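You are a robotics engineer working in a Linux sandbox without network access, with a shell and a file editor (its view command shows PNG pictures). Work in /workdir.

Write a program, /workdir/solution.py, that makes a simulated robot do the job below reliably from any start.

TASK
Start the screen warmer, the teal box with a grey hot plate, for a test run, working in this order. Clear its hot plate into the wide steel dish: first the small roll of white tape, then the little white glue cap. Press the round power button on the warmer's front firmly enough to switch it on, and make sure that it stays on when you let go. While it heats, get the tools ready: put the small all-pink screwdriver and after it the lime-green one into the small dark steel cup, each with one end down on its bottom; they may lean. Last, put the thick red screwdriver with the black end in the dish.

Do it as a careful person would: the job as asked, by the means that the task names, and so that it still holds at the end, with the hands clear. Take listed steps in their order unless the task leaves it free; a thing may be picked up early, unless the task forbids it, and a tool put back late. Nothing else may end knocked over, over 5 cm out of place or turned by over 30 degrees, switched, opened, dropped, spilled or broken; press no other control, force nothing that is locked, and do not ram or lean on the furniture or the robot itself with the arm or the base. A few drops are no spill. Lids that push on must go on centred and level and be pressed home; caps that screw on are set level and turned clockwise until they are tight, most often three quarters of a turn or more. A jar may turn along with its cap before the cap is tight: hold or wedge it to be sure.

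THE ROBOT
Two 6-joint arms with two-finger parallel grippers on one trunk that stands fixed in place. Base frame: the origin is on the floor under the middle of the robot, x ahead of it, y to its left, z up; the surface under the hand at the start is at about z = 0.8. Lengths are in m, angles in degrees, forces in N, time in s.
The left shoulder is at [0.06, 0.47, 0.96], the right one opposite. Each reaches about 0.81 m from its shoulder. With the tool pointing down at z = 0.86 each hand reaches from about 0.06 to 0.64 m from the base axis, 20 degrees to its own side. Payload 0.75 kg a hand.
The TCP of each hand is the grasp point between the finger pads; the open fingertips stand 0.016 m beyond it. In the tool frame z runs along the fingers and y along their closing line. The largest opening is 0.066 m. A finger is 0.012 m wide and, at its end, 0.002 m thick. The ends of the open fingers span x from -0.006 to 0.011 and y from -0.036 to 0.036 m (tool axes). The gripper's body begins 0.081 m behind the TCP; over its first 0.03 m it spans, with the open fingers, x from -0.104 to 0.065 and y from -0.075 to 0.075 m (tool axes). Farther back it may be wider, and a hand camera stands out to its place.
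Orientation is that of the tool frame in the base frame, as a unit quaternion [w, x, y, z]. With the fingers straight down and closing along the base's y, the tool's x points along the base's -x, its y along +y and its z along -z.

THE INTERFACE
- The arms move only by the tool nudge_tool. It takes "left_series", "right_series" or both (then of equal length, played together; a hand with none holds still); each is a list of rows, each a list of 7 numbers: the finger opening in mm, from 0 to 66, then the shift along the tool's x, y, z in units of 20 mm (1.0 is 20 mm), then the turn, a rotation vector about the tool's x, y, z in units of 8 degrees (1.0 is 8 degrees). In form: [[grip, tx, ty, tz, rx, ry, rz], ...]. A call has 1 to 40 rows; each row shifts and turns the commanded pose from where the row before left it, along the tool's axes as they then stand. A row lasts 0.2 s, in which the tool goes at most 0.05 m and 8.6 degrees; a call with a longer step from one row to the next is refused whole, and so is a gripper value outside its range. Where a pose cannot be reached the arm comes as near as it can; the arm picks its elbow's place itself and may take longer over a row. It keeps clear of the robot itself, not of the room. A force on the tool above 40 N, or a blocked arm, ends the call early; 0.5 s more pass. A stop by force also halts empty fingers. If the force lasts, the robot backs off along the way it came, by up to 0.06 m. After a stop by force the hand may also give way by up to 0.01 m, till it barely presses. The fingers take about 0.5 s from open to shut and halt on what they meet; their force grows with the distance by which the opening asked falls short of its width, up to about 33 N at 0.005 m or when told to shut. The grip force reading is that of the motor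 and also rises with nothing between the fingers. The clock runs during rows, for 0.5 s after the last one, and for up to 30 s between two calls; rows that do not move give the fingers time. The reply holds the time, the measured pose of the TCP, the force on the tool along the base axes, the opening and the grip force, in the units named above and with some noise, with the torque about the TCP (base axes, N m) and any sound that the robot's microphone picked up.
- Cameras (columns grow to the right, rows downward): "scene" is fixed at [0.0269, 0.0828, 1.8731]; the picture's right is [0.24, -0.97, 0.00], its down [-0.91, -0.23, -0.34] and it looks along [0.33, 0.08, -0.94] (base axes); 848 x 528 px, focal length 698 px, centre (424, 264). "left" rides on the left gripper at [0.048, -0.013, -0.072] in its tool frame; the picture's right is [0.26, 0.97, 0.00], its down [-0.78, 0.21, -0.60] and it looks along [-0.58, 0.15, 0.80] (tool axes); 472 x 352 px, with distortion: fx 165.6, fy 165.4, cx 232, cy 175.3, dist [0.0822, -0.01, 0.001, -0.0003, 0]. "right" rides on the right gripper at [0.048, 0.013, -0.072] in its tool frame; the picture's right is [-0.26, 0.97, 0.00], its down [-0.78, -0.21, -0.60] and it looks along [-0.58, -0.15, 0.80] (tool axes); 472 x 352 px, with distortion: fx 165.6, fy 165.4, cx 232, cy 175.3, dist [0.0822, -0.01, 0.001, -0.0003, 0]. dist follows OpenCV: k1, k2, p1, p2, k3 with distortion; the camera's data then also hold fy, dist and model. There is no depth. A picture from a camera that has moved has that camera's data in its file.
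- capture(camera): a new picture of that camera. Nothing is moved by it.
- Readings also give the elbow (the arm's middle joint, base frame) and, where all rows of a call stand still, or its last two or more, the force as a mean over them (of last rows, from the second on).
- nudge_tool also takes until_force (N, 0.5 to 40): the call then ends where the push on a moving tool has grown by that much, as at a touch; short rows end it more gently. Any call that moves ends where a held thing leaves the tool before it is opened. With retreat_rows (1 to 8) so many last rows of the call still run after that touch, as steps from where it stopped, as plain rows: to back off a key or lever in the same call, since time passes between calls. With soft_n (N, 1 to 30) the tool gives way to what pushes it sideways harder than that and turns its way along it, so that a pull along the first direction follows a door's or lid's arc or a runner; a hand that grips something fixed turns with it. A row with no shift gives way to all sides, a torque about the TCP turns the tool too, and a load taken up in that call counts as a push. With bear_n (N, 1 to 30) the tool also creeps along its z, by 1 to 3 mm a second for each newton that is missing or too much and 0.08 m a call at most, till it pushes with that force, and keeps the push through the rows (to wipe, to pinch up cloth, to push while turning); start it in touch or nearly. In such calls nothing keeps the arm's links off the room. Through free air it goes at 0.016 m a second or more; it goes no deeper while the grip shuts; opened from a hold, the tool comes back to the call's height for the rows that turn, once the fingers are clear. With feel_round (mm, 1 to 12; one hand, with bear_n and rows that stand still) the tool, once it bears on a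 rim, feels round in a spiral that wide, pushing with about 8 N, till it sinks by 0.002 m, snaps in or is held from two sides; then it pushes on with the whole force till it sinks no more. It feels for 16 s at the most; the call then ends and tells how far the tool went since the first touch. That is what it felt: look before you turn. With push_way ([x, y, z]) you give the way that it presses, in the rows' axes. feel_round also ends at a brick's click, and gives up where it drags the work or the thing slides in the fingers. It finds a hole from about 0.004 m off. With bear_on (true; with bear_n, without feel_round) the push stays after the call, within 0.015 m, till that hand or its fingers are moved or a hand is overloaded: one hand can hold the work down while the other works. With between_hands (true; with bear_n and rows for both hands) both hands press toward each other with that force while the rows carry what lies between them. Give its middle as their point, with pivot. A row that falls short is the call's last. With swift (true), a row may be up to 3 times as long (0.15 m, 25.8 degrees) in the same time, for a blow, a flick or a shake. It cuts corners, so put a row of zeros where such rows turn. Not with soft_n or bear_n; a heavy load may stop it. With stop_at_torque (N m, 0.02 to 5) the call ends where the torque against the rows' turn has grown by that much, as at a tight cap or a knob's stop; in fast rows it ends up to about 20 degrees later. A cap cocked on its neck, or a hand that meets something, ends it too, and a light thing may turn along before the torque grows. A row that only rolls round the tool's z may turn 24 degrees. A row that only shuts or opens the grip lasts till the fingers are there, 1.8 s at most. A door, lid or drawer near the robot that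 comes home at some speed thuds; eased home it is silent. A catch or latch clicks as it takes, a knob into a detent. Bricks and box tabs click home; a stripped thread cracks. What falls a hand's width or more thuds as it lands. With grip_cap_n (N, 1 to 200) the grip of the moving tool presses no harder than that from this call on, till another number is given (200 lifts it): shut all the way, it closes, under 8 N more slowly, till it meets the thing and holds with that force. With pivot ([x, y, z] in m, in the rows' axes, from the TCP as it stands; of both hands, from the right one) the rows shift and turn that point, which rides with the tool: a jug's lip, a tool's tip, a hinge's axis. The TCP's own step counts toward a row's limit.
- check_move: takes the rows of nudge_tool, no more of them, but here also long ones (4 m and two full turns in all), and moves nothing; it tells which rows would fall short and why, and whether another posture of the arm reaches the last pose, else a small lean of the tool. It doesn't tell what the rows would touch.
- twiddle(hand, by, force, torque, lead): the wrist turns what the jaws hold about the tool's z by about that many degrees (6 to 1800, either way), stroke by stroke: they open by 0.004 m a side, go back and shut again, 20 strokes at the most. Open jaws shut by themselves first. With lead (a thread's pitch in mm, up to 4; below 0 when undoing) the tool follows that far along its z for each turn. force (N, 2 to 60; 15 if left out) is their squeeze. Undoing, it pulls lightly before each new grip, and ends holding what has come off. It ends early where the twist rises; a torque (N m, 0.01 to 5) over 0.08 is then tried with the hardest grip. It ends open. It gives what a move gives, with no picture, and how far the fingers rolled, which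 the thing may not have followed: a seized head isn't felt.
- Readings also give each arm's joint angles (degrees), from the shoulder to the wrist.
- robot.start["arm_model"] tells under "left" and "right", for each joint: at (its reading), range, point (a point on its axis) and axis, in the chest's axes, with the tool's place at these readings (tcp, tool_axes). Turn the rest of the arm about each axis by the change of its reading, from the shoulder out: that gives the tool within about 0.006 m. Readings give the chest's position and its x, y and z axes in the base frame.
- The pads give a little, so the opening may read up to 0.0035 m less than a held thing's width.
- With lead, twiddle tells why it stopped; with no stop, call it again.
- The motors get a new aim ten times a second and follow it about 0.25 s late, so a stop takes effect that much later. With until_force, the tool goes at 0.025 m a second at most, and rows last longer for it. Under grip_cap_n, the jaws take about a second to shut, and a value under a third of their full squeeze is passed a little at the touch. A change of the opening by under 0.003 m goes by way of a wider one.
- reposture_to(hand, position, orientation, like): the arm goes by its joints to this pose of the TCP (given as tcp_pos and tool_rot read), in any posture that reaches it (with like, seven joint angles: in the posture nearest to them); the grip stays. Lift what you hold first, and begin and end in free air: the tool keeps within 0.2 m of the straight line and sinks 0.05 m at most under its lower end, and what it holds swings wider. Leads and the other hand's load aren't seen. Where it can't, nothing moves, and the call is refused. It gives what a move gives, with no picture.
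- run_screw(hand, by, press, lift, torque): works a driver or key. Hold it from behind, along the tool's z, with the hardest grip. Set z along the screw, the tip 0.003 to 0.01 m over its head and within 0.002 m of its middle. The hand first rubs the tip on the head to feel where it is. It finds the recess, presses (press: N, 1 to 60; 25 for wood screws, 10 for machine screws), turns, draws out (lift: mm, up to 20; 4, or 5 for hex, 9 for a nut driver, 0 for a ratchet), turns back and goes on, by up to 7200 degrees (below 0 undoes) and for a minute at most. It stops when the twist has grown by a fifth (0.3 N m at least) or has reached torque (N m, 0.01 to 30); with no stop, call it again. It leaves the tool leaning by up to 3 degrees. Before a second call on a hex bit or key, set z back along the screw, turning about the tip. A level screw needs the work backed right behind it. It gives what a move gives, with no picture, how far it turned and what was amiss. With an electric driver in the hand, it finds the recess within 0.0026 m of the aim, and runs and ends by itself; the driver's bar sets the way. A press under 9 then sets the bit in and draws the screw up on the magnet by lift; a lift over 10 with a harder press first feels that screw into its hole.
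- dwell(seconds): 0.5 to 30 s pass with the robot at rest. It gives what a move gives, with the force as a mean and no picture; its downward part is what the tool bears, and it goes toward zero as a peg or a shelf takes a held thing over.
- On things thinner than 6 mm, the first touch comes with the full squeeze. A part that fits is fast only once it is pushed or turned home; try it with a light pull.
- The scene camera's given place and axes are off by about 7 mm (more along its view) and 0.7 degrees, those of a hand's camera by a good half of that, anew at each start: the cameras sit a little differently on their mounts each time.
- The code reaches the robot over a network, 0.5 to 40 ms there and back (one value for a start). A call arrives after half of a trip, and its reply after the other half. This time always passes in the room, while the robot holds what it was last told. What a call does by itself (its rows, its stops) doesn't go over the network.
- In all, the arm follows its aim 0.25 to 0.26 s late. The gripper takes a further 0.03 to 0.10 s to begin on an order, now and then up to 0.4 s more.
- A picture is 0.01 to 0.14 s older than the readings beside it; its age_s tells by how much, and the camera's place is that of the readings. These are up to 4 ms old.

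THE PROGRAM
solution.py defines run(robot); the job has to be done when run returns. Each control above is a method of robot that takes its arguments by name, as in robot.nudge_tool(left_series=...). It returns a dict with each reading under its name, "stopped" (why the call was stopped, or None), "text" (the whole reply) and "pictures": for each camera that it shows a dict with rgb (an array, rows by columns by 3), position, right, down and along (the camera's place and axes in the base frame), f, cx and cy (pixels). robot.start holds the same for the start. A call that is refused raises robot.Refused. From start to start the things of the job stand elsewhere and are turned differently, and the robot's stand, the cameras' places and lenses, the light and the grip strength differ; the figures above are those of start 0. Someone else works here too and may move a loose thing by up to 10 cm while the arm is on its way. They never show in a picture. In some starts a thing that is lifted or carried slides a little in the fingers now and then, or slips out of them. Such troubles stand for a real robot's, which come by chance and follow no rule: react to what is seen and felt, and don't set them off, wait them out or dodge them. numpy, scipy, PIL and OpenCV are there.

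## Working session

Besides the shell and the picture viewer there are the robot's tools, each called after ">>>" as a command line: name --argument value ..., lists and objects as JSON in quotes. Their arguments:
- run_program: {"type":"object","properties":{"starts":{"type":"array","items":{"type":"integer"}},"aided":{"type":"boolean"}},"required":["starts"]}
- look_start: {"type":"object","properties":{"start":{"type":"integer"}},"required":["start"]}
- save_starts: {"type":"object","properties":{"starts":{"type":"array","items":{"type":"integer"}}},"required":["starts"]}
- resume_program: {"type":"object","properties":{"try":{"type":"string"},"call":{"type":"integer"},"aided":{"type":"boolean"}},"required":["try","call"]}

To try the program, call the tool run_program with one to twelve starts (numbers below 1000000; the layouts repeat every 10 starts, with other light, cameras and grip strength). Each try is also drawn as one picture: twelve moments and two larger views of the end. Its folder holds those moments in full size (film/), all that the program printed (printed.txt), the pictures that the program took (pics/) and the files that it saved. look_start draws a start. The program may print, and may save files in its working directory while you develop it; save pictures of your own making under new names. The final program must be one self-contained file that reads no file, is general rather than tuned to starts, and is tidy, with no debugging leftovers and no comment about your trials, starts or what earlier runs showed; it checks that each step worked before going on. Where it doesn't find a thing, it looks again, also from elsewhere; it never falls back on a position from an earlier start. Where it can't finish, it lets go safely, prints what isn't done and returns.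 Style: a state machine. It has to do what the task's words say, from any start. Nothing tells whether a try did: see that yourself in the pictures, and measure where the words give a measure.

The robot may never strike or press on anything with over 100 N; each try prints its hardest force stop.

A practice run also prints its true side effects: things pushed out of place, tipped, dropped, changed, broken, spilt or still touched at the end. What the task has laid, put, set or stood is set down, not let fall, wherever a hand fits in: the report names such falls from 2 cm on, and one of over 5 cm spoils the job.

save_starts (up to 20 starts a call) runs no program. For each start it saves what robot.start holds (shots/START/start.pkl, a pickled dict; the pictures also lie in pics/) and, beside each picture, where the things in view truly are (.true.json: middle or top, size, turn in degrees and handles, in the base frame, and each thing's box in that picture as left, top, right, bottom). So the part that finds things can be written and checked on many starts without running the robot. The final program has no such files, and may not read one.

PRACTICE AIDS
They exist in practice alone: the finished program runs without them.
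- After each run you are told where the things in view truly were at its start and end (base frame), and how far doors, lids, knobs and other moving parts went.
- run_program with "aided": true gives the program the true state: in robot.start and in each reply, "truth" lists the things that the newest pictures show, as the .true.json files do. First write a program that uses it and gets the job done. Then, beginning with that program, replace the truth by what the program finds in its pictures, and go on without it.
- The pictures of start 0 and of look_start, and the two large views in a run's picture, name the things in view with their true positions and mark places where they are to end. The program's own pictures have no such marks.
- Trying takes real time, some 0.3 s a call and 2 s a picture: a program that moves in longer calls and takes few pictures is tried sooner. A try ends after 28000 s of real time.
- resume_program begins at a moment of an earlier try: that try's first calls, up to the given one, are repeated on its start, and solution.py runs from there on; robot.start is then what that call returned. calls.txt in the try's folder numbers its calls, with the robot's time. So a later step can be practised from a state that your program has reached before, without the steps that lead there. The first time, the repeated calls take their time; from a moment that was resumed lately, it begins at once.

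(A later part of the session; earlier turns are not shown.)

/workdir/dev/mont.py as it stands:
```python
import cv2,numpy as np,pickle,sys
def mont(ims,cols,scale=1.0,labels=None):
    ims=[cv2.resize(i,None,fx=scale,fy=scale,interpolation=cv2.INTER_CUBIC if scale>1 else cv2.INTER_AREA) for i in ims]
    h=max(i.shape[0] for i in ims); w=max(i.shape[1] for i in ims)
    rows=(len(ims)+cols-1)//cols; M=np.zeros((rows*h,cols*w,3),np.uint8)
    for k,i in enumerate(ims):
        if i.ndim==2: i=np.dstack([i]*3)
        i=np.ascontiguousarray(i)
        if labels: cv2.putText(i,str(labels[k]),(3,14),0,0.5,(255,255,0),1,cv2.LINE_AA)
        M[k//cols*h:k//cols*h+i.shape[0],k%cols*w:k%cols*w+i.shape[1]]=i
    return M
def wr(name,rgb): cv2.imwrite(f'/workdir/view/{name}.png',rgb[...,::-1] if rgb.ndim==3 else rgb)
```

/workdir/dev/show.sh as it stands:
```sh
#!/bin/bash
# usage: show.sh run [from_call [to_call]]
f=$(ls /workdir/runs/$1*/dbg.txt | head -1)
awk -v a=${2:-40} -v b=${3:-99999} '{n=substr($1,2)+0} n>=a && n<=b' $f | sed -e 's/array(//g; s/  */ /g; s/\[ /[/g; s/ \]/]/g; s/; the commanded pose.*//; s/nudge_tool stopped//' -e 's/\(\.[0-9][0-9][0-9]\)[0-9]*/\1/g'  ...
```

```bash
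cd /workdir && cat dev/src/09*.py dev/src/10*.py
```

```text
# ---------------------------------------------------------------------------- scouting

# Stations, as in Arm.station. The tour shows the bench with the wrist in many postures.
PARKING = (65, 0.24, 0.28, 0, 0)
TOUR = (
    (25, 0.30, 0.28, 0, 0),
    (15, 0.38, 0.24, -50, 10),
    (-10, 0.30, 0.32, 45, -10),
    (-25, 0.42, 0.23, -90, 0),
    (-30, 0.40, 0.23, -150, 0),
    (-40, 0.36, 0.25, 60, 15),
    (-45, 0.52, 0.22, 0, 25),
    (-55, 0.42, 0.23, -45, -15),
)
TEXTURED_AREA = np.array([[0.2, -0.8], [1.1, 1.0]])


class Scout:
    """Leads the hands about the bench and keeps track of the things with the cameras."""

    def __init__(self, rig):
        self.rig = rig
        self.bench = Bench()
        self.planners = {arm: Planner(arm, self.bench) for arm in rig.arms.values()}
        self.arm = rig.arms["right"]
        self.doubted = set()

    def move(self, arm, goal):
        far = np.linalg.norm(difference(goal, arm.pose)[:2]) > 0.2
        arm.swing(self.planners[arm].route(goal, high=far and not arm.load))
        dbg('moved', arm.side, goal[:3, 3], difference(goal, arm.pose) / ([MM] * 3 + [DEG] * 3))

    def park(self, but=None):
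        """Takes the arms out of the scene camera's sight and out of each other's way."""
        for arm in sorted(self.planners, key=lambda arm: arm is not self.arm):
            station = arm.station(*PARKING)
            if arm is not but and np.linalg.norm(difference(station, arm.pose)[:3]) > 0.05:
                self.move(arm, station)

    def travel(self, arm, goal):
        """Makes this arm the working one, and takes its hand to the goal."""
        self.park(but=arm)
        self.arm = arm
        self.move(arm, goal)

    def look(self, camera=None):
        """A view, by default from the working hand, with the load masked as well."""
        view, load = self.rig.look(camera or self.arm.side), self.arm.load
        if load:
            view.hide(carry(self.arm.pose @ load.pose, load.shape.hull), margin=4)
        return view

    def overview(self):
        self.park()
        return self.look("scene")

    def tour(self):
        views = []
        for arm in reversed(self.planners):
            for station in TOUR:
                self.travel(arm, arm.station(*station))
                views.append(self.look())
        return views

    def survey(self):
        """Calibrates the robot and notes where the things are."""
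        bench = self.bench
        bench.first_view = self.overview()
        views = [bench.first_view, *self.tour()]
        self.rig.calibration.fit(views, TEXTURED_AREA)
        bench.table = self.rig.calibration.table - 2 * MM
        holders = [WARMER, DISH, CUP]
        for shape in holders + [PINK, GREEN, RED]:
            pose, _ = bench.match(shape, views[:1])
            if pose is None or not bench.update(shape, views, pose[:3, 3], reach=0.01):
                bench.update(shape, views)
        bottoms = [bench.middle(s)[2] - s.length / 2 for s in holders if s in bench.poses]
        bench.table = np.median(bottoms + [bench.table])
        dbg('table', bench.table, self.rig.calibration.table)
        if WARMER in bench.poses:
            views = self.scan_plate()
            for shape in (TAPE, CAP):
                bench.note(shape, *bench.match_on(shape, WARMER, views))

    def go_and_look(self, target, distance, turn, slant):
        """A view of the target from the robot's side, or from so far round and so aslant."""
        options = []
        for arm in sorted(self.planners, key=lambda arm: arm is not self.arm):
            sight = tool_axes(heading_of(target - arm.chain.shoulder) + turn, slant)[:, 2]
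            options.append((*self.planners[arm].viewpoint(target, distance, sight), arm))
            if arm.load or options[-1][1] < 0.8:
                break
        pose, cost, arm = min(options, key=lambda option: option[1])
        dbg('viewpoint', arm.side, round(cost, 2), pose[:3, 3], pose[:3, 2])
        if cost > MOST_COST:
            raise Setback("no hand can get near enough to look")
        self.travel(arm, pose)
        if not arm.load and arm.grip < FULL_OPENING:
            arm.set_grip(FULL_OPENING)
        return self.look()

    def inspect(self, target, size):
        """Close views of a place from two sides."""
        turns = np.array([-50, 50]) * DEG
        return [self.go_and_look(target, 0.13 + size, turn, 33 * DEG) for turn in turns]

    def scan_plate(self):
        """Close views of the hot plate's four quarters; its glare differs in each."""
        quarters = WARMER.PLATE * [(0.5, -0.5, 1), (0.5, 0.5, 1), (-0.5, 0.5, 1), (-0.5, -0.5, 1)]
        places, turns = carry(self.bench.poses[WARMER], quarters), (-50, -20, 20, 50)
        return [self.go_and_look(p, 0.16, t * DEG, 30 * DEG) for p, t in zip(places, turns)]

    def leads(self, shape):
        """Poses at which the shape may be, from ever wider searches."""
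        bench = self.bench
        yield bench.poses.get(shape)
        if shape in (TAPE, CAP) and WARMER in bench.poses:
            yield bench.match_on(shape, WARMER, self.scan_plate())[0]
        views = [self.overview()]
        yield bench.match(shape, views)[0]
        yield bench.match(shape, views + self.tour())[0]

    def find(self, shape):
        """Locates the shape, looking farther afield if need be; gives the close views of it."""
        size = max(shape.radius, shape.length / 2)
        for pose in self.leads(shape):
            views = []
            while pose is not None and len(views) < 4:
                place = pose[:3, 3]
                views += self.inspect(place, size)
                pose, quality = self.bench.match(shape, [*views, self.look("scene")], place)
                if pose is not None and np.linalg.norm(pose[:3, 3] - place) < 0.025:
                    break
            if views and self.bench.note(shape, pose, quality):
                self.doubted.discard(shape)
                return views
        raise Setback(f"the {shape.name} is not to be seen")

    def require(self, *shapes):
        """Finds those of the shapes whose places are unknown or in doubt."""
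        for shape in shapes:
            if shape not in self.bench.poses or shape in self.doubted:
                self.find(shape)

    def confirm(self, vessel):
        """Makes sure from close by where a vessel stands, and how its contents lie."""
        bench, moved = self.bench, False
        for _ in range(3):
            place = bench.middle(vessel)
            view = self.go_and_look(place, 0.13 + vessel.radius, 0.0, 30 * DEG)
            views = [view, self.look("scene")]
            if bench.follow(vessel, [view]):
                for thing in bench.contents(vessel) if moved else ():
                    bench.update(thing, views, bench.middle(vessel), vessel.radius)
                return
            moved = bench.update(vessel, views, place)
            if not moved:
                break
        self.doubted.add(vessel)
        raise Setback(f"the {vessel.name} is no longer where it was")

    def refresh(self):
        """Looks from above for things that have left their places."""
        view = self.look("scene")
        for shape in (WARMER, DISH, CUP, PINK, GREEN, RED):
            if shape in self.bench.poses and self.bench.gone(shape, view):
                self.bench.update(shape, [view], self.bench.middle(shape))

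    def find_button(self):
        """The button's pose, and a view of the warmer's front."""
        warmer = self.bench.poses[WARMER]
        front = carry(warmer, WARMER.BODY[:1, None] * np.eye(3)[:1])[0]
        turn = heading_of(-warmer[:3, 0]) - heading_of(front - self.arm.chain.shoulder)
        views = [self.go_and_look(front, 0.16, turn, 55 * DEG)]
        button, _ = self.bench.match_button(views)
        between = carry(button, Button.DISPLAY.mean(axis=0, keepdims=True) / 2)[0]
        turn = heading_of(-warmer[:3, 0]) - heading_of(between - self.arm.chain.shoulder)
        views.append(self.go_and_look(between, 0.12, turn, 55 * DEG))
        button, quality = self.bench.match_button(views)
        dbg('button', quality, button[:3, 3], [v.index for v in views])
        _STASH.append((BUTTON.name, button, quality, [v.index for v in views]))
        if quality < BUTTON.least_merit:
            raise Setback("the power button is not to be seen")
        return button, views[-1]

    def check_load(self):
        """Makes sure that the hand still has its load; gives how far that has slid in it."""
        arm, load = self.arm, self.arm.load
        if not arm.holds():
            raise Setback(f"the {load.shape.name} slipped out of the fingers")
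        tool, before = arm.pose, carry(load.pose, load.shape.hull)
        pose, quality = match_load(load.shape, tool, load.pose, self.rig.look(arm.side))
        dbg('load', load.shape.name, round(quality, 2), arm.opening, difference(np.linalg.inv(tool) @ pose, load.pose) / ([MM] * 3 + [DEG] * 3), len(_VIEWS) - 1)
        _STASH.append((load.shape.name, pose, quality, [len(_VIEWS) - 1]))
        if quality >= 0.85 * load.shape.least_merit:
            load.pose = np.linalg.inv(tool) @ pose
        return np.linalg.norm(carry(load.pose, load.shape.hull) - before, axis=1).max()


# ----------------------------------------------------------------------------- the job

Errand = collections.namedtuple("Errand", "words thing vessel")
ERRANDS = (
    Errand("put the tape roll in the dish", TAPE, DISH),
    Errand("put the glue cap in the dish", CAP, DISH),
    Errand("switch the warmer on", BUTTON, None),
    Errand("put the pink screwdriver in the cup", PINK, CUP),
    Errand("put the lime-green screwdriver in the cup", GREEN, CUP),
    Errand("put the red screwdriver in the dish", RED, DISH),
)
SWITCHING = ERRANDS[2]
MOST_SETBACKS = 7


class State(enum.Enum):
    SURVEY = enum.auto()
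    NEXT = enum.auto()
    FIND = enum.auto()
    PICK = enum.auto()
    CARRY = enum.auto()
    PUT = enum.auto()
    CHECK = enum.auto()
    PRESS = enum.auto()
    REVIEW = enum.auto()
    RECOVER = enum.auto()
    PUT_BACK = enum.auto()
    FINISH = enum.auto()
    DONE = enum.auto()


class Job:
    """The state machine. Each state is a method of the same name that gives the next one."""

    def __init__(self, robot):
        self.rig = Rig(robot)
        self.scout = Scout(self.rig)
        self.bench = self.scout.bench
        self.surveyed = False
        self.done = set()
        self.errand = ERRANDS[0]
        self.setbacks = collections.Counter()
        self.transfer = None

    @property
    def arm(self):
        return self.scout.arm

    def undone(self):
        return [errand for errand in ERRANDS if errand not in self.done]

    def run(self):
        state = State.SURVEY
        while state is not State.DONE and self.setbacks[self.errand] < MOST_SETBACKS + 5:
            dbg('=====', state.name, self.errand.thing.name)
            try:
                state = getattr(self, state.name.lower())()
            except (Setback, self.rig.robot.Refused) as trouble:
                print(f"Setback while trying to {self.errand.words}: {trouble}")
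                dbg('SETBACK', trouble)
                self.setbacks[self.errand] += 1
                state = State.RECOVER
        undone = "; ".join(errand.words for errand in self.undone())
        print(f"Not done: {undone}." if undone else "The job is done.")

    def survey(self):
        self.scout.survey()
        self.surveyed = True
        return State.NEXT

    def next(self):
        """Takes up the first errand that is not done."""
        self.errand = (self.undone() or [self.errand])[0]
        if self.setbacks[self.errand] >= MOST_SETBACKS:
            return State.FINISH
        if not self.surveyed:
            return State.SURVEY
        if not self.undone():
            return State.REVIEW
        self.scout.refresh()
        return State.PRESS if self.errand is SWITCHING else State.FIND

    def find(self):
        """Locates the thing, its vessel, and what may be in the hand's way."""
        _, thing, vessel = self.errand
        self.scout.require(WARMER, DISH, vessel, *{CAP} - {thing})
        self.scout.find(thing)
        return State.CHECK if self.bench.rests_in(thing, vessel) else State.PICK

    def plan(self):
        """The easiest transfer of the thing that either arm can make."""
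        _, thing, vessel = self.errand
        transfers = [
            Transfer(planner, thing, vessel, flip)
            for planner in self.scout.planners.values() if planner.reaches(thing)
            for flip in (0, 1)
        ]
        costs = [transfer.plan() for transfer in transfers]
        dbg('plans', np.round(costs, 2))
        if min(costs, default=np.inf) > MOST_COST:
            raise Setback(f"no hand can take the {thing.name} to the {vessel.name}")
        return transfers[np.argmin(costs)]

    def pick(self):
        """Closes in on the thing under the hand camera's eye, grips it and lifts it."""
        thing = self.errand.thing
        transfer = self.transfer = self.plan()
        dbg('grasp', transfer.grasp / (MM, DEG, DEG), 'place', transfer.placement / (MM, MM, DEG, DEG, DEG))
        arm = transfer.planner.arm
        self.scout.travel(arm, backed(transfer.grasp_pose(), HOVER))
        arm.set_grip(transfer.opening(GRASP_GAP))
        for distance in (HOVER, 0.4 * HOVER):
            arm.steer(backed(transfer.grasp_pose(), distance), tries=1)
            if not self.bench.follow(thing, [self.scout.look()]):
                raise Setback(f"the {thing.name} is no longer where it was")
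        for distance in (0.2 * HOVER, 0.0):
            if arm.steer(backed(transfer.grasp_pose(), distance), 0.025, tries=2) > 5 * MM:
                raise Setback(f"the fingers met something above the {thing.name}")
        arm.set_grip(0.0, grip_cap_n=25 if thing.slender else 15)
        dbg('gripped', arm.opening, transfer.opening(0), arm.reading('grip_force'))
        if not 0.55 * transfer.opening(0) < arm.opening < transfer.opening(4 * MM):
            raise Setback(f"the fingers missed the {thing.name}")
        held = transfer.held(arm.pose[None], transfer.grasp[None])[0]
        held[1, 3] = 0
        arm.load = Load(thing, held, arm.pose)
        del self.bench.poses[thing]
        arm.rise(0.035)
        return State.CARRY

    def carry(self):
        self.scout.check_load()
        self.scout.confirm(self.errand.vessel)
        return State.PUT

    def put(self):
        """Lowers the load onto the vessel's bottom and lets go of it there."""
        arm, transfer, (_, thing, vessel) = self.arm, self.transfer, self.errand
        for _ in range(3):
            cost = transfer.replan(arm.load.pose)
            dbg('replan', round(cost, 2), transfer.placement / (MM, MM, DEG, DEG, DEG))
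            if cost > MOST_COST:
                raise Setback(f"there is no room for the {thing.name} in the {vessel.name}")
            self.scout.travel(arm, transfer.stops(arm.load.pose)[3])
            if self.scout.check_load() < 8 * MM:
                break
        if self.bench.gone(vessel, self.scout.look()):
            raise Setback(f"the {vessel.name} is no longer where it was")
        bottom, low, high, mouth, _, away = transfer.stops(arm.load.pose)
        for stop in (mouth, high, low):
            if arm.steer(stop, 0.03) > 7 * MM:
                raise Setback(f"the {thing.name} met something on its way down")
        arm.steer(bottom, 0.02, tries=1)
        self.release(away[:3, 3] - bottom[:3, 3])
        return State.CHECK

    def release(self, way_out):
        """Lets go of the load and draws the fingers back from it."""
        arm, load = self.arm, self.arm.load
        self.bench.poses[load.shape] = arm.pose @ load.pose
        _STASH.append((load.shape.name, arm.pose @ load.pose, -1, []))
        arm.load = None
        arm.set_grip(self.transfer.opening(RELEASE_GAP))
        arm.shift(way_out, 0.03)

    def verify(self, vessel, expected):
        """Looks into the vessel; of these errands, those whose things rest in it are done."""
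        bench = self.bench
        views = self.scout.find(vessel)
        for errand in expected:
            seen = bench.update(errand.thing, views, bench.middle(vessel), vessel.radius)
            dbg('CHECK', errand.thing.name, seen, bench.rests_in(errand.thing, vessel))
            if seen and bench.rests_in(errand.thing, vessel):
                self.done.add(errand)
            else:
                self.done.discard(errand)

    def check(self):
        """Makes sure that the thing is in its vessel, and that the earlier ones still are."""
        vessel = self.errand.vessel
        expected = [e for e in ERRANDS if e.vessel is vessel and e in {self.errand, *self.done}]
        self.verify(vessel, expected)
        for errand in expected:
            if errand not in self.done:
                raise Setback(f"the {errand.thing.name} is not seen resting in the {vessel.name}")
        return State.NEXT

    def push(self, button):
        """Presses the button in short steps until it clicks, and then right home."""
        arm, inward = self.arm, -button[:3, 2]
        touch, cost = self.scout.planners[arm].press(button)
        if cost > MOST_COST:
            raise Setback("no finger can get at the power button")
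        self.scout.travel(arm, shifted(touch, -0.03 * inward))
        arm.set_grip(0.0, grip_cap_n=10)
        for distance in (0.016, 0.006):
            arm.steer(shifted(touch, -distance * inward), 0.03)
        for _ in range(8):
            error = difference(touch, arm.pose)[:3]
            arm.shift((error - inward * (error @ inward)) / 2 + 1.5 * MM * inward)
            dbg('push', difference(arm.pose, touch)[:3] / MM, arm.reading('force'))
            if "click" in str(self.rig.readings.get("heard")):
                break
        arm.shift(2 * MM * inward)
        dbg('push home', difference(arm.pose, touch)[:3] / MM, arm.reading('force'))
        arm.shift(-0.035 * inward)

    def press(self):
        """Switches the warmer on, unless its display shows that it is on already."""
        self.scout.require(WARMER)
        button, view = self.scout.find_button()
        if not display_lit(button, view):
            self.done.discard(SWITCHING)
            viewpoint = self.arm.pose
            self.push(button)
            self.scout.travel(self.arm, viewpoint)
            self.arm.set_grip(FULL_OPENING)
            self.rig.pause(2)
            if not display_lit(button, self.scout.look()):
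                raise Setback("the warmer did not stay on")
        self.done.add(SWITCHING)
        return State.NEXT

    def review(self):
        """Makes sure that what was done before the last errand still holds."""
        self.verify(CUP, [errand for errand in ERRANDS if errand.vessel is CUP])
        self.press()
        if self.undone():
            raise Setback("an earlier step no longer holds")
        return State.FINISH

    def recover(self):
        """Takes stock of what the hand holds, and gets it clear."""
        arm = self.arm
        self.rig.pause(1)
        if arm.load and not arm.holds():
            self.bench.poses[arm.load.shape] = pose = arm.pose @ arm.load.pose
            pose[2, 3] = self.bench.ground(pose[None, :3, 3])[0] + arm.load.shape.radius
            arm.load = None
        if not arm.load:
            arm.set_grip(max(arm.grip, arm.opening + RELEASE_GAP * (arm.grip == 0)))
            arm.shift(0.015 * unit(UP - arm.pose[:3, 2]))
            arm.rise(0.04)
            return State.NEXT
        arm.load.setbacks += 1
        arm.rise(0.04)
        retry = arm.load.setbacks == 1 and self.setbacks[self.errand] < MOST_SETBACKS
        return State.CARRY if retry and not self.scout.doubted else State.PUT_BACK

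    def put_back(self):
        """Sets the load down where it was taken from."""
        arm = self.arm
        self.scout.travel(arm, shifted(arm.load.taken_at, 0.04 * UP))
        arm.steer(shifted(arm.load.taken_at, 2 * MM * UP), 0.03, tries=1)
        self.release(0.04 * unit(UP - arm.pose[:3, 2]))
        return State.NEXT

    def finish(self):
        self.scout.park()
        return State.DONE


def run(robot):
    Job(robot).run()
```

```bash
cd /workdir && cat dev/rec.py dev/lib.py dev/pt.py dev/truth.py dev/inhand.py; ls runs runs/009_start1
```

```text
# ---- development only
import pickle as _pickle, time as _time, traceback as _tb, builtins as _bi
_DBG=open('dbg.txt','w'); _STASH=[]; _CLOCK=[0,0]
def dbg(*a):
    with np.printoptions(suppress=True,precision=4,linewidth=220): _bi.print(f'[{_CLOCK[0]} {_CLOCK[1]:.0f}s]',*a,file=_DBG,flush=True)
def dbg_match(shape,holder,matches,views):
    pose,q=max(matches,key=lambda m:m[1]); _STASH.append((shape.name,pose,q,[v.index for v in views]))
    dbg('match',shape.name,'on',holder and holder.name,round(q,2),None if pose is None else (pose[:3,3],pose[:3,2].round(2)),[v.index for v in views][-4:])
class _Rec:
    def __init__(s,r): s.r=r; s.start=r.start; s.Refused=r.Refused; s.calls=[]
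    def __getattr__(s,n):
        def f(**k):
            out=getattr(s.r,n)(**k); _CLOCK[0]+=1; _CLOCK[1]=out.get('clock',_CLOCK[1])
            s.calls.append((n,k,{a:b for a,b in out.items() if a!='pictures'}))
            if out['stopped']: dbg('STOPPED',n,out['stopped'])
            extra=[l for l in out['text'].split('\n') if 'sound' in l or 'heard' in l or 'micro' in l]
            if extra: dbg('SOUND',extra)
            return out
        return f
_VIEWS=[]
_look=Rig.look
def _look2(self,camera,*a,**k):
    v=_look(self,camera,*a,**k)
    _VIEWS.append(dict(call=_CLOCK[0],cam=camera,view=v,readings={a:b for a,b in self.readings.items() if a not in('pictures','text','arm_model')},cal=self.calibration.values.copy()))
    v.index=len(_VIEWS)-1
    return v
Rig.look=_look2
_run=run
def run(robot):
    r=_Rec(robot); t=_time.process_time()
    try: _run(r)
    except BaseException:
        dbg(_tb.format_exc()); raise
    finally:
        dbg('cpu',_time.process_time()-t)
        vs=[]
        for x in _VIEWS:
            d={k:v for k,v in x['view'].__dict__.items() if k in('camera','rgb','read_pose','pose','focal','centre','distortion','joints','index')}
            d['clear']=np.packbits(x['view'].clear>0.5); vs.append(dict(x,view=d))
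        _pickle.dump(dict(start={k:v for k,v in robot.start.items() if k!='pictures'},calls=r.calls,views=vs,stash=_STASH),open('log.pkl','wb'))
import glob,pickle,sys,json
sys.path.insert(0,'/workdir/dev')
from mont import mont,wr
for f in sorted(glob.glob('/workdir/dev/src/*.py')): exec(compile(open(f).read(),f,'exec'))
np.set_printoptions(suppress=True,precision=4,linewidth=200)
def dbg(*a): pass
dbg_match=dbg; _STASH=[]; _VIEWS=[]
def load(run):
    d=pickle.load(open(glob.glob(f'/workdir/runs/{run}*/log.pkl')[0],'rb')); vs=[]
    for x in d['views']:
        v=View.__new__(View); v.__dict__.update(x['view']); h,w=v.rgb.shape[:2]
        v.clear=np.unpackbits(v.clear)[:h*w].reshape(h,w).astype(np.float32); v.readings=x['readings']; v.call=x['call']; v.cal=x['cal']; vs.append(v)
    class Rb: start=d['start']
    rig=Rig(Rb); rig.calibration.values=vs[-1].cal.copy() if vs else 0
    for v in vs: v.pose=rig.calibration.camera_pose(v)
    return d,vs,rig
def shown(v,gamma=0.8):
    im=(255*(v.rgb/255.)**gamma).astype(np.uint8); e=cv2.morphologyEx((v.clear>0.5).astype(np.uint8),cv2.MORPH_GRADIENT,np.ones((2,2)))>0; im[e]=(255,0,255); return im
def dots(im,v,P,col=(0,255,0),s=1):
    for u in v.project(np.reshape(P,(-1,3))):
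        if u[0]>-500: cv2.circle(im,(int(round((u[0]+.5)*s-.5)),int(round((u[1]+.5)*s-.5))),1,col,-1)
    return im
def plane(v,o,a,b,w,h,res,tick=10,gamma=0.7):
    u,t=np.meshgrid(np.arange(-w/2,w/2,res),np.arange(-h/2,h/2,res)); P=np.array(o)+u[...,None]*np.array(a)+t[...,None]*np.array(b)
    uv=v.project(P).astype(np.float32); im=cv2.remap(v.rgb,uv[...,0],uv[...,1],cv2.INTER_CUBIC)
    im=(255*(im/255.)**gamma).astype(np.uint8)
    if tick:
      for i in range(-20,21):
        for j in range(-20,21):
            cv2.circle(im,(int(round((w/2+i*tick/1000)/res)),int(round((h/2+j*tick/1000)/res))),2 if i==0 or j==0 else 1,(0,255,255) if i and j else (255,255,0),-1)
    return im
def handpose(rig,v,side):
    rig.readings=v.readings; return rig.arms[side].pose
import tab
def rod(sh,c,s,h,slope=0):
    A=axis_axes((h+180)*DEG,(90-slope)*DEG); return make_pose(np.array(c)+A[:,2]*(sh.length/2-s*MM),A)
def nominal(st):
    I=np.eye(3); cup=tab.truth(st%10)['steel rinse cup']['centre']
    return {WARMER:make_pose((0.39,0.65,0.842),rotation(np.pi*UP)),DISH:make_pose((0.595,-0.019,0.821),I),CUP:make_pose(cup,I),TAPE:make_pose((0.425,0.58,0.891),I),CAP:make_pose((0.355,0.58,0.895),I),
      PINK:rod(PINK,(0.498,-0.232,0.806),50,-97,1),GREEN:rod(GREEN,(0.383,0.239,0.807),51,36,3.2),RED:rod(RED,(0.499,0.164,0.808),62,-14,1),BUTTON:make_pose((0.309,0.57,0.837),axis_axes(np.pi,np.pi/2))}
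def overlay(v,sh,P,n=236,r=None,gamma=0.8,col=(0,255,0)):
    p=P[:3,3]; u=v.project(p); r=r or max(sh.radius,sh.length/2)*1.4+0.008; k=r/v.pixel_size(p)
    M=np.array([[2*k/n,0,u[0]-k],[0,2*k/n,u[1]-k]])
    im=cv2.warpAffine(shown(v,gamma),M,(n,n),flags=cv2.INTER_CUBIC|cv2.WARP_INVERSE_MAP)
    cam=(v.position-p)@P[:3,:3]
    if sh.round:
        S=rotation(heading_of(cam)*UP); P=make_pose(p,P[:3,:3]@S); cam=cam@S
    m=sh.marks['edge']; f=np.maximum(*(np.sum(m[:,j]*(cam-m[:,0]),1) for j in(2,3)))>0
    for q in (v.project(carry(P,m[f,0]))-M[:,2])/M[0,0]:
        if 0<=q[0]<n-1 and 0<=q[1]<n-1: im[int(q[1]):int(q[1])+2,int(q[0]):int(q[0])+2]=col
    return im
exec(open('/workdir/dev/lib.py').read())
d=pickle.load(open(glob.glob(f'/workdir/runs/{sys.argv[1]}*/log.pkl')[0],'rb')); pat=sys.argv[2].split(','); a,b=map(int,sys.argv[3:5]); last={}
for i,(n,k,r) in enumerate(d['calls']):
    if a<=i+1<=b:
        for t in r.get('truth',[]):
            if any(p in t['name'] for p in pat):
                s=(t['centre'],t.get('tilt'),t.get('yaw'),t.get('foot_top_z'),t.get('now'))
                if last.get(t['name'])!=s: print(i+1,t['name'][:12],*s)
                last[t['name']]=s
exec(open('/workdir/dev/lib.py').read())
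d,vs,rig=load(sys.argv[1]); name=sys.argv[2]; side=sys.argv[3]; a,b=map(int,sys.argv[4:6])
for i,(n,k,r) in enumerate(d['calls']):
    if 'truth' in r and a<=i+1<=b and n=='nudge_tool':
        rig.readings=r; P=rig.arms[side].pose
        for t in r['truth']:
            if name in t['name']:
                c=np.array(t['centre']); print(i+1,'tcp',P[:3,3],'tilt',round(180-lean_of(P)/DEG),'true',c,'in hand',((c-P[:3,3])@P[:3,:3]*1e3).round(1),'tilt',t['tilt'],'yaw',t['yaw'],t['foot_top_z'],'open',round(rig.arms[side].opening*1e3,1),[x['centre'][:2] for x in r['truth'] if len(sys.argv)>6 and sys.argv[6] in x['name']])
runs:
002_start0
003_start1
003_start2
003_start3
004_start4
005_start5
006_start0
007_start0
007_start1
008_start0
008_start1
009_start0
009_start1
009_start2

runs/009_start1:
calls.txt
dbg.txt
film
film.png
log.pkl
pics
printed.txt
solution.py
```

```bash
cd /workdir && cat runs/009_start1/printed.txt; dev/show.sh 009_start1 60 99999 'moved|viewpoint|gone|step|NEXT| 0.0 None|push' | cut -c1-150
```

```text
Setback while trying to put the lime-green screwdriver in the cup: the pink screwdriver is not seen resting in the steel cup
Setback while trying to put the red screwdriver in the dish: there is no room for the red screwdriver in the steel dish
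Setback while trying to put the red screwdriver in the dish: there is no room for the red screwdriver in the steel dish
The job is done.
[61 163s] gripped 0.031 0.033 14.0
[62 166s] ===== CARRY tape roll
[63 166s] load tape roll 0.49 0.031 [0.525 0.199 -0.105 0. 0.483 -0.242] 27
[66 173s] follow steel dish 0.58 [-0.489 0.195 0.] [28]
[66 173s] ===== PUT tape roll
[66 173s] replan 1.46 [3.785 12.705 -39.626 0. 0.]
[68 180s] load tape roll 0.46 0.031 [0.248 0.220 -0.659 -0. 0.977 -0.561] 30
[76 193s] ===== CHECK tape roll
[84 213s] match steel dish on None 0.58 ([0.595, -0.019, 0.819]), [0., 0., 1.])) [32, 33, 34]
[84 213s] match tape roll on steel dish 0.47 ([0.600, -0.005, 0.819]), [0., 0., 1.])) [32, 33]
[84 213s] CHECK tape roll True True
[85 213s] ===== FIND glue cap
[90 227s] match glue cap on screen warmer 0.43 ([0.356, 0.578, 0.896]), [0., 0., 1.])) [36, 37, 38]
[90 227s] ===== PICK glue cap
[90 227s] plans [1.17 1.93]
[90 227s] grasp [3.958 38.294 174.733] place [-16.759 32.195 -54.423 0. 0.]
[95 246s] follow glue cap 0.66 [1.029 -0.729 0.] [39]
[97 249s] follow glue cap 0.69 [-0.214 0.293 0.] [40]
[101 255s] gripped 0.011 0.012 11.7
[102 257s] ===== CARRY glue cap
[103 257s] load glue cap 0.54 0.011 [-2.284 0.059 -1.700 -0. -1.875 -0.821] 41
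[106 262s] follow steel dish 0.64 [0.142 0.165 0.] [42]
[106 262s] ===== PUT glue cap
[106 262s] replan 1.21 [-17.739 31.049 -51.592 0. 0.]
[108 270s] load glue cap 0.59 0.011 [-0.200 0.765 0.560 0. 1.794 0.397] 44
[118 285s] ===== CHECK glue cap
[126 304s] match steel dish on None 0.58 ([0.594 , -0.018, 0.819]), [0., 0., 1.])) [46, 47, 48]
[126 304s] match tape roll on steel dish 0.46 ([0.599, -0.005 , 0.819]), [0., 0., 1.])) [46, 47]
[126 304s] CHECK tape roll True True
[126 304s] match glue cap on steel dish 0.41 ([0.578, 0.012, 0.824]), [0., 0., 1.])) [46, 47]
[126 304s] CHECK glue cap True True
[127 304s] ===== PRESS power button
[131 319s] button 0.700 [0.311 0.569 0.837] [50, 51]
[131 319s] display [7. 10. 12. 12.] 51
[140 335s] SOUND ['heard: click']
[147 346s] display [29. 115. 226. 232.] 52
[148 346s] ===== FIND pink screwdriver
[154 362s] match pink screwdriver on None 0.6 ([0.499, -0.228, 0.806]), [0.13, 0.99, -0.01])) [54, 55, 56]
[154 362s] ===== PICK pink screwdriver
[154 362s] plans [0.53 0.54]
[154 362s] grasp [21.927 90.233 -0.000] place [-4.853 -16.111 78.916 35.694 0.304]
[159 376s] follow pink screwdriver 0.62 [-0.207 2.343 0.] [57]
[161 378s] follow pink screwdriver 0.62 [-0.177 0.162 0.] [58]
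[166 385s] gripped 0.010 0.012 23.1
[167 387s] ===== CARRY pink screwdriver
[168 387s] load pink screwdriver 0.65 0.010 [-0.451 0.002 2.369 0. -3.610 -0.369] 59
[171 394s] follow steel cup 0.61 [-0.175 -0.982 0.] [60]
[171 394s] ===== PUT pink screwdriver
[171 394s] replan 0.42 [-5.610 -15.816 76.163 35.620 0.794]
[173 403s] load pink screwdriver 0.63 0.010 [-0.074 0.280 0.989 -0. -0.085 -0.230] 62
[186 422s] ===== CHECK pink screwdriver
[194 441s] match steel cup on None 0.38 ([0.428, 0.063, 0.821]), [0., 0., 1.])) [64, 65, 66]
[194 441s] match pink screwdriver on steel cup 0.58 ([0.429, 0.077 , 0.842]), [0.12, 0.67, 0.73])) [64, 65]
[194 441s] CHECK pink screwdriver True True
[195 441s] ===== FIND lime-green screwdriver
[202 467s] match lime-green screwdriver on None 0.6 ([0.377, 0.233, 0.806]), [-0.8 , -0.6 , 0.06])) [68, 69, 70]
[202 467s] ===== PICK lime-green screwdriver
[202 467s] plans [1. 1.04]
[202 467s] grasp [22.546 53.646 0.054] place [9.155 -14.715 57.639 19.345 -12.800]
[208 500s] follow lime-green screwdriver 0.68 [1.005 -0.001 0.] [71]
[210 502s] follow lime-green screwdriver 0.71 [0.293 -0.540 0.] [72]
[214 508s] gripped 0.011 0.013 24.2
[215 511s] ===== CARRY lime-green screwdriver
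[216 511s] load lime-green screwdriver 0.62 0.011 [-0.683 0.323 0.019 -0. -1.113 -0.052] 73
[220 521s] follow steel cup 0.4 [-0.529 -2.205 0.] [74]
[220 521s] ===== PUT lime-green screwdriver
[220 521s] replan 0.97 [-15.361 4.739 -92.775 16.709 -2.62]
[222 531s] load lime-green screwdriver 0.63 0.011 [1.300 0.543 -0.999 -0. -4.110 0.196] 76
[230 546s] ===== CHECK lime-green screwdriver
[237 555s] match steel cup on None 0.34 ([0.427, 0.062, 0.825]), [0., 0., 1.])) [78, 79, 80]
[237 555s] match pink screwdriver on steel cup 0.48 ([0.439, 0.094, 0.855]), [0.02, 0.48, 0.87])) [78, 79]
[237 555s] CHECK pink screwdriver True False
[237 555s] match lime-green screwdriver on steel cup 0.57 ([0.417, 0.045, 0.850]), [-0.06, -0.62, 0.78])) [78, 79]
[237 555s] CHECK lime-green screwdriver True True
[237 555s] SETBACK the pink screwdriver is not seen resting in the steel cup
[237 555s] ===== RECOVER lime-green screwdriver
[243 564s] ===== FIND pink screwdriver
[248 574s] match pink screwdriver on None 0.2 ([0.493, 0.165, 0.810]), [-0.98, 0.2 , 0.06])) [82, 83, 84]
[248 574s] match pink screwdriver on steel dish 0.11 ([0.473, -0.031, 0.822]), [1. , 0.05, 0.03])) [82, 83, 84]
[248 574s] match pink screwdriver on steel cup 0.42 ([0.431, 0.076, 0.844]), [0.06, 0.66, 0.75])) [82, 83, 84]
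[248 574s] ===== CHECK pink screwdriver
[253 586s] match steel cup on None 0.32 ([0.427, 0.062, 0.825]), [0., 0., 1.])) [85, 86, 87]
[253 586s] match pink screwdriver on steel cup 0.48 ([0.431, 0.079, 0.847]), [0.05, 0.67, 0.74])) [85, 86]
[253 586s] CHECK pink screwdriver True True
[253 586s] match lime-green screwdriver on steel cup 0.56 ([0.417, 0.045, 0.851]), [-0.06, -0.63, 0.78])) [85, 86]
[253 586s] CHECK lime-green screwdriver True True
[254 586s] ===== FIND red screwdriver
[259 597s] match red screwdriver on None 0.47 ([0.492, 0.165, 0.808]), [-0.97, 0.23, 0.02])) [89, 90, 91]
[259 597s] ===== PICK red screwdriver
[259 597s] plans [1.35 0.77]
[259 597s] grasp [21.797 59.597 -0.081] place [-53.812 14.727 148.379 111.318 -6.050]
[263 613s] follow red screwdriver 0.48 [-0.403 -0.122 0.] [92]
[265 616s] follow red screwdriver 0.45 [0.002 0.002 0.] [93]
[269 622s] gripped 0.013 0.016 23.9
[270 624s] ===== CARRY red screwdriver
[271 624s] load red screwdriver 0.37 0.013 [1.138 0.128 0.330 0. 1.367 0.370] 94
[274 630s] follow steel dish 0.62 [-0.066 0.190 0.] [95]
[274 630s] ===== PUT red screwdriver
[274 630s] replan 0.43 [-53.715 15.991 147.157 109.980 -7.540]
[276 639s] load red screwdriver 0.35 0.013 [8.785 0.090 6.344 -0.145 39.188 0.400] 97
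[276 639s] replan 42.25 [-48.564 44.904 125.738 92. -0.850]
[276 639s] SETBACK there is no room for the red screwdriver in the steel dish
[276 639s] ===== RECOVER red screwdriver
[278 646s] ===== CARRY red screwdriver
[279 646s] load red screwdriver 0.43 0.013 [-0.311 0.049 0.140 0. -0.165 0.004] 98
[282 652s] follow steel dish 0.58 [-0.452 0.330 0.] [99]
[282 652s] ===== PUT red screwdriver
[282 652s] replan 42.07 [-50.725 42.467 128.393 92. -0.874]
[282 652s] SETBACK there is no room for the red screwdriver in the steel dish
[282 652s] ===== RECOVER red screwdriver
[284 659s] ===== PUT_BACK red screwdriver
[290 672s] ===== FIND red screwdriver
[297 684s] match red screwdriver on None 0.47 ([0.493 , 0.164, 0.809]), [-0.98, 0.21, 0.01])) [102, 103, 104]
[297 684s] ===== PICK red screwdriver
[297 684s] plans [1.31 0.67]
[297 684s] grasp [29.005 62.531 0.023] place [-56.008 5.484 158.538 111.512 5.836]
[301 700s] follow red screwdriver 0.47 [-0.455 0.343 0.] [105]
[303 702s] follow red screwdriver 0.44 [-0.274 0.181 0.] [106]
[307 709s] gripped 0.013 0.016 23.9
[308 711s] ===== CARRY red screwdriver
[309 711s] load red screwdriver 0.33 0.013 [1.687 0.196 1.775 0. 2.522 0.668] 107
[312 717s] follow steel dish 0.62 [0.436 -0.060 0.] [108]
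[312 717s] ===== PUT red screwdriver
[312 717s] replan 0.41 [-56.369 1.009 162.974 110.043 7.417]
[314 725s] load red screwdriver 0.26 0.013 [-0.867 0.103 -1.579 0. -1.367 0.130] 110
[323 739s] ===== CHECK red screwdriver
[331 758s] match steel dish on None 0.56 ([0.594, -0.018, 0.819]), [0., 0., 1.])) [112, 113, 114]
[331 758s] match tape roll on steel dish 0.46 ([0.599, -0.004, 0.819]), [0., 0., 1.])) [112, 113]
[331 758s] CHECK tape roll True True
[331 758s] match glue cap on steel dish 0.42 ([0.578, 0.012, 0.823]), [0., 0., 1.])) [112, 113]
[331 758s] CHECK glue cap True True
[331 758s] match red screwdriver on steel dish 0.4 ([0.598, -0.035, 0.828]), [-0.96, 0.28, -0.06])) [112, 113]
[331 758s] CHECK red screwdriver True True
[331 758s] ===== REVIEW red screwdriver
[336 772s] match steel cup on None 0.32 ([0.427, 0.062, 0.825]), [0., 0., 1.])) [115, 116, 117]
[336 772s] match pink screwdriver on steel cup 0.47 ([0.431, 0.077, 0.845]), [0.06, 0.67, 0.74])) [115, 116]
[336 772s] CHECK pink screwdriver True True
[336 772s] match lime-green screwdriver on steel cup 0.57 ([0.417, 0.045, 0.851]), [-0.05, -0.63, 0.77])) [115, 116]
[336 772s] CHECK lime-green screwdriver True True
[340 785s] button 0.684 [0.311 0.569 0.837] [118, 119]
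[340 785s] display [36. 140. 254. 255.] 119
[340 785s] ===== FINISH red screwdriver
[341 789s] cpu 141.402
```

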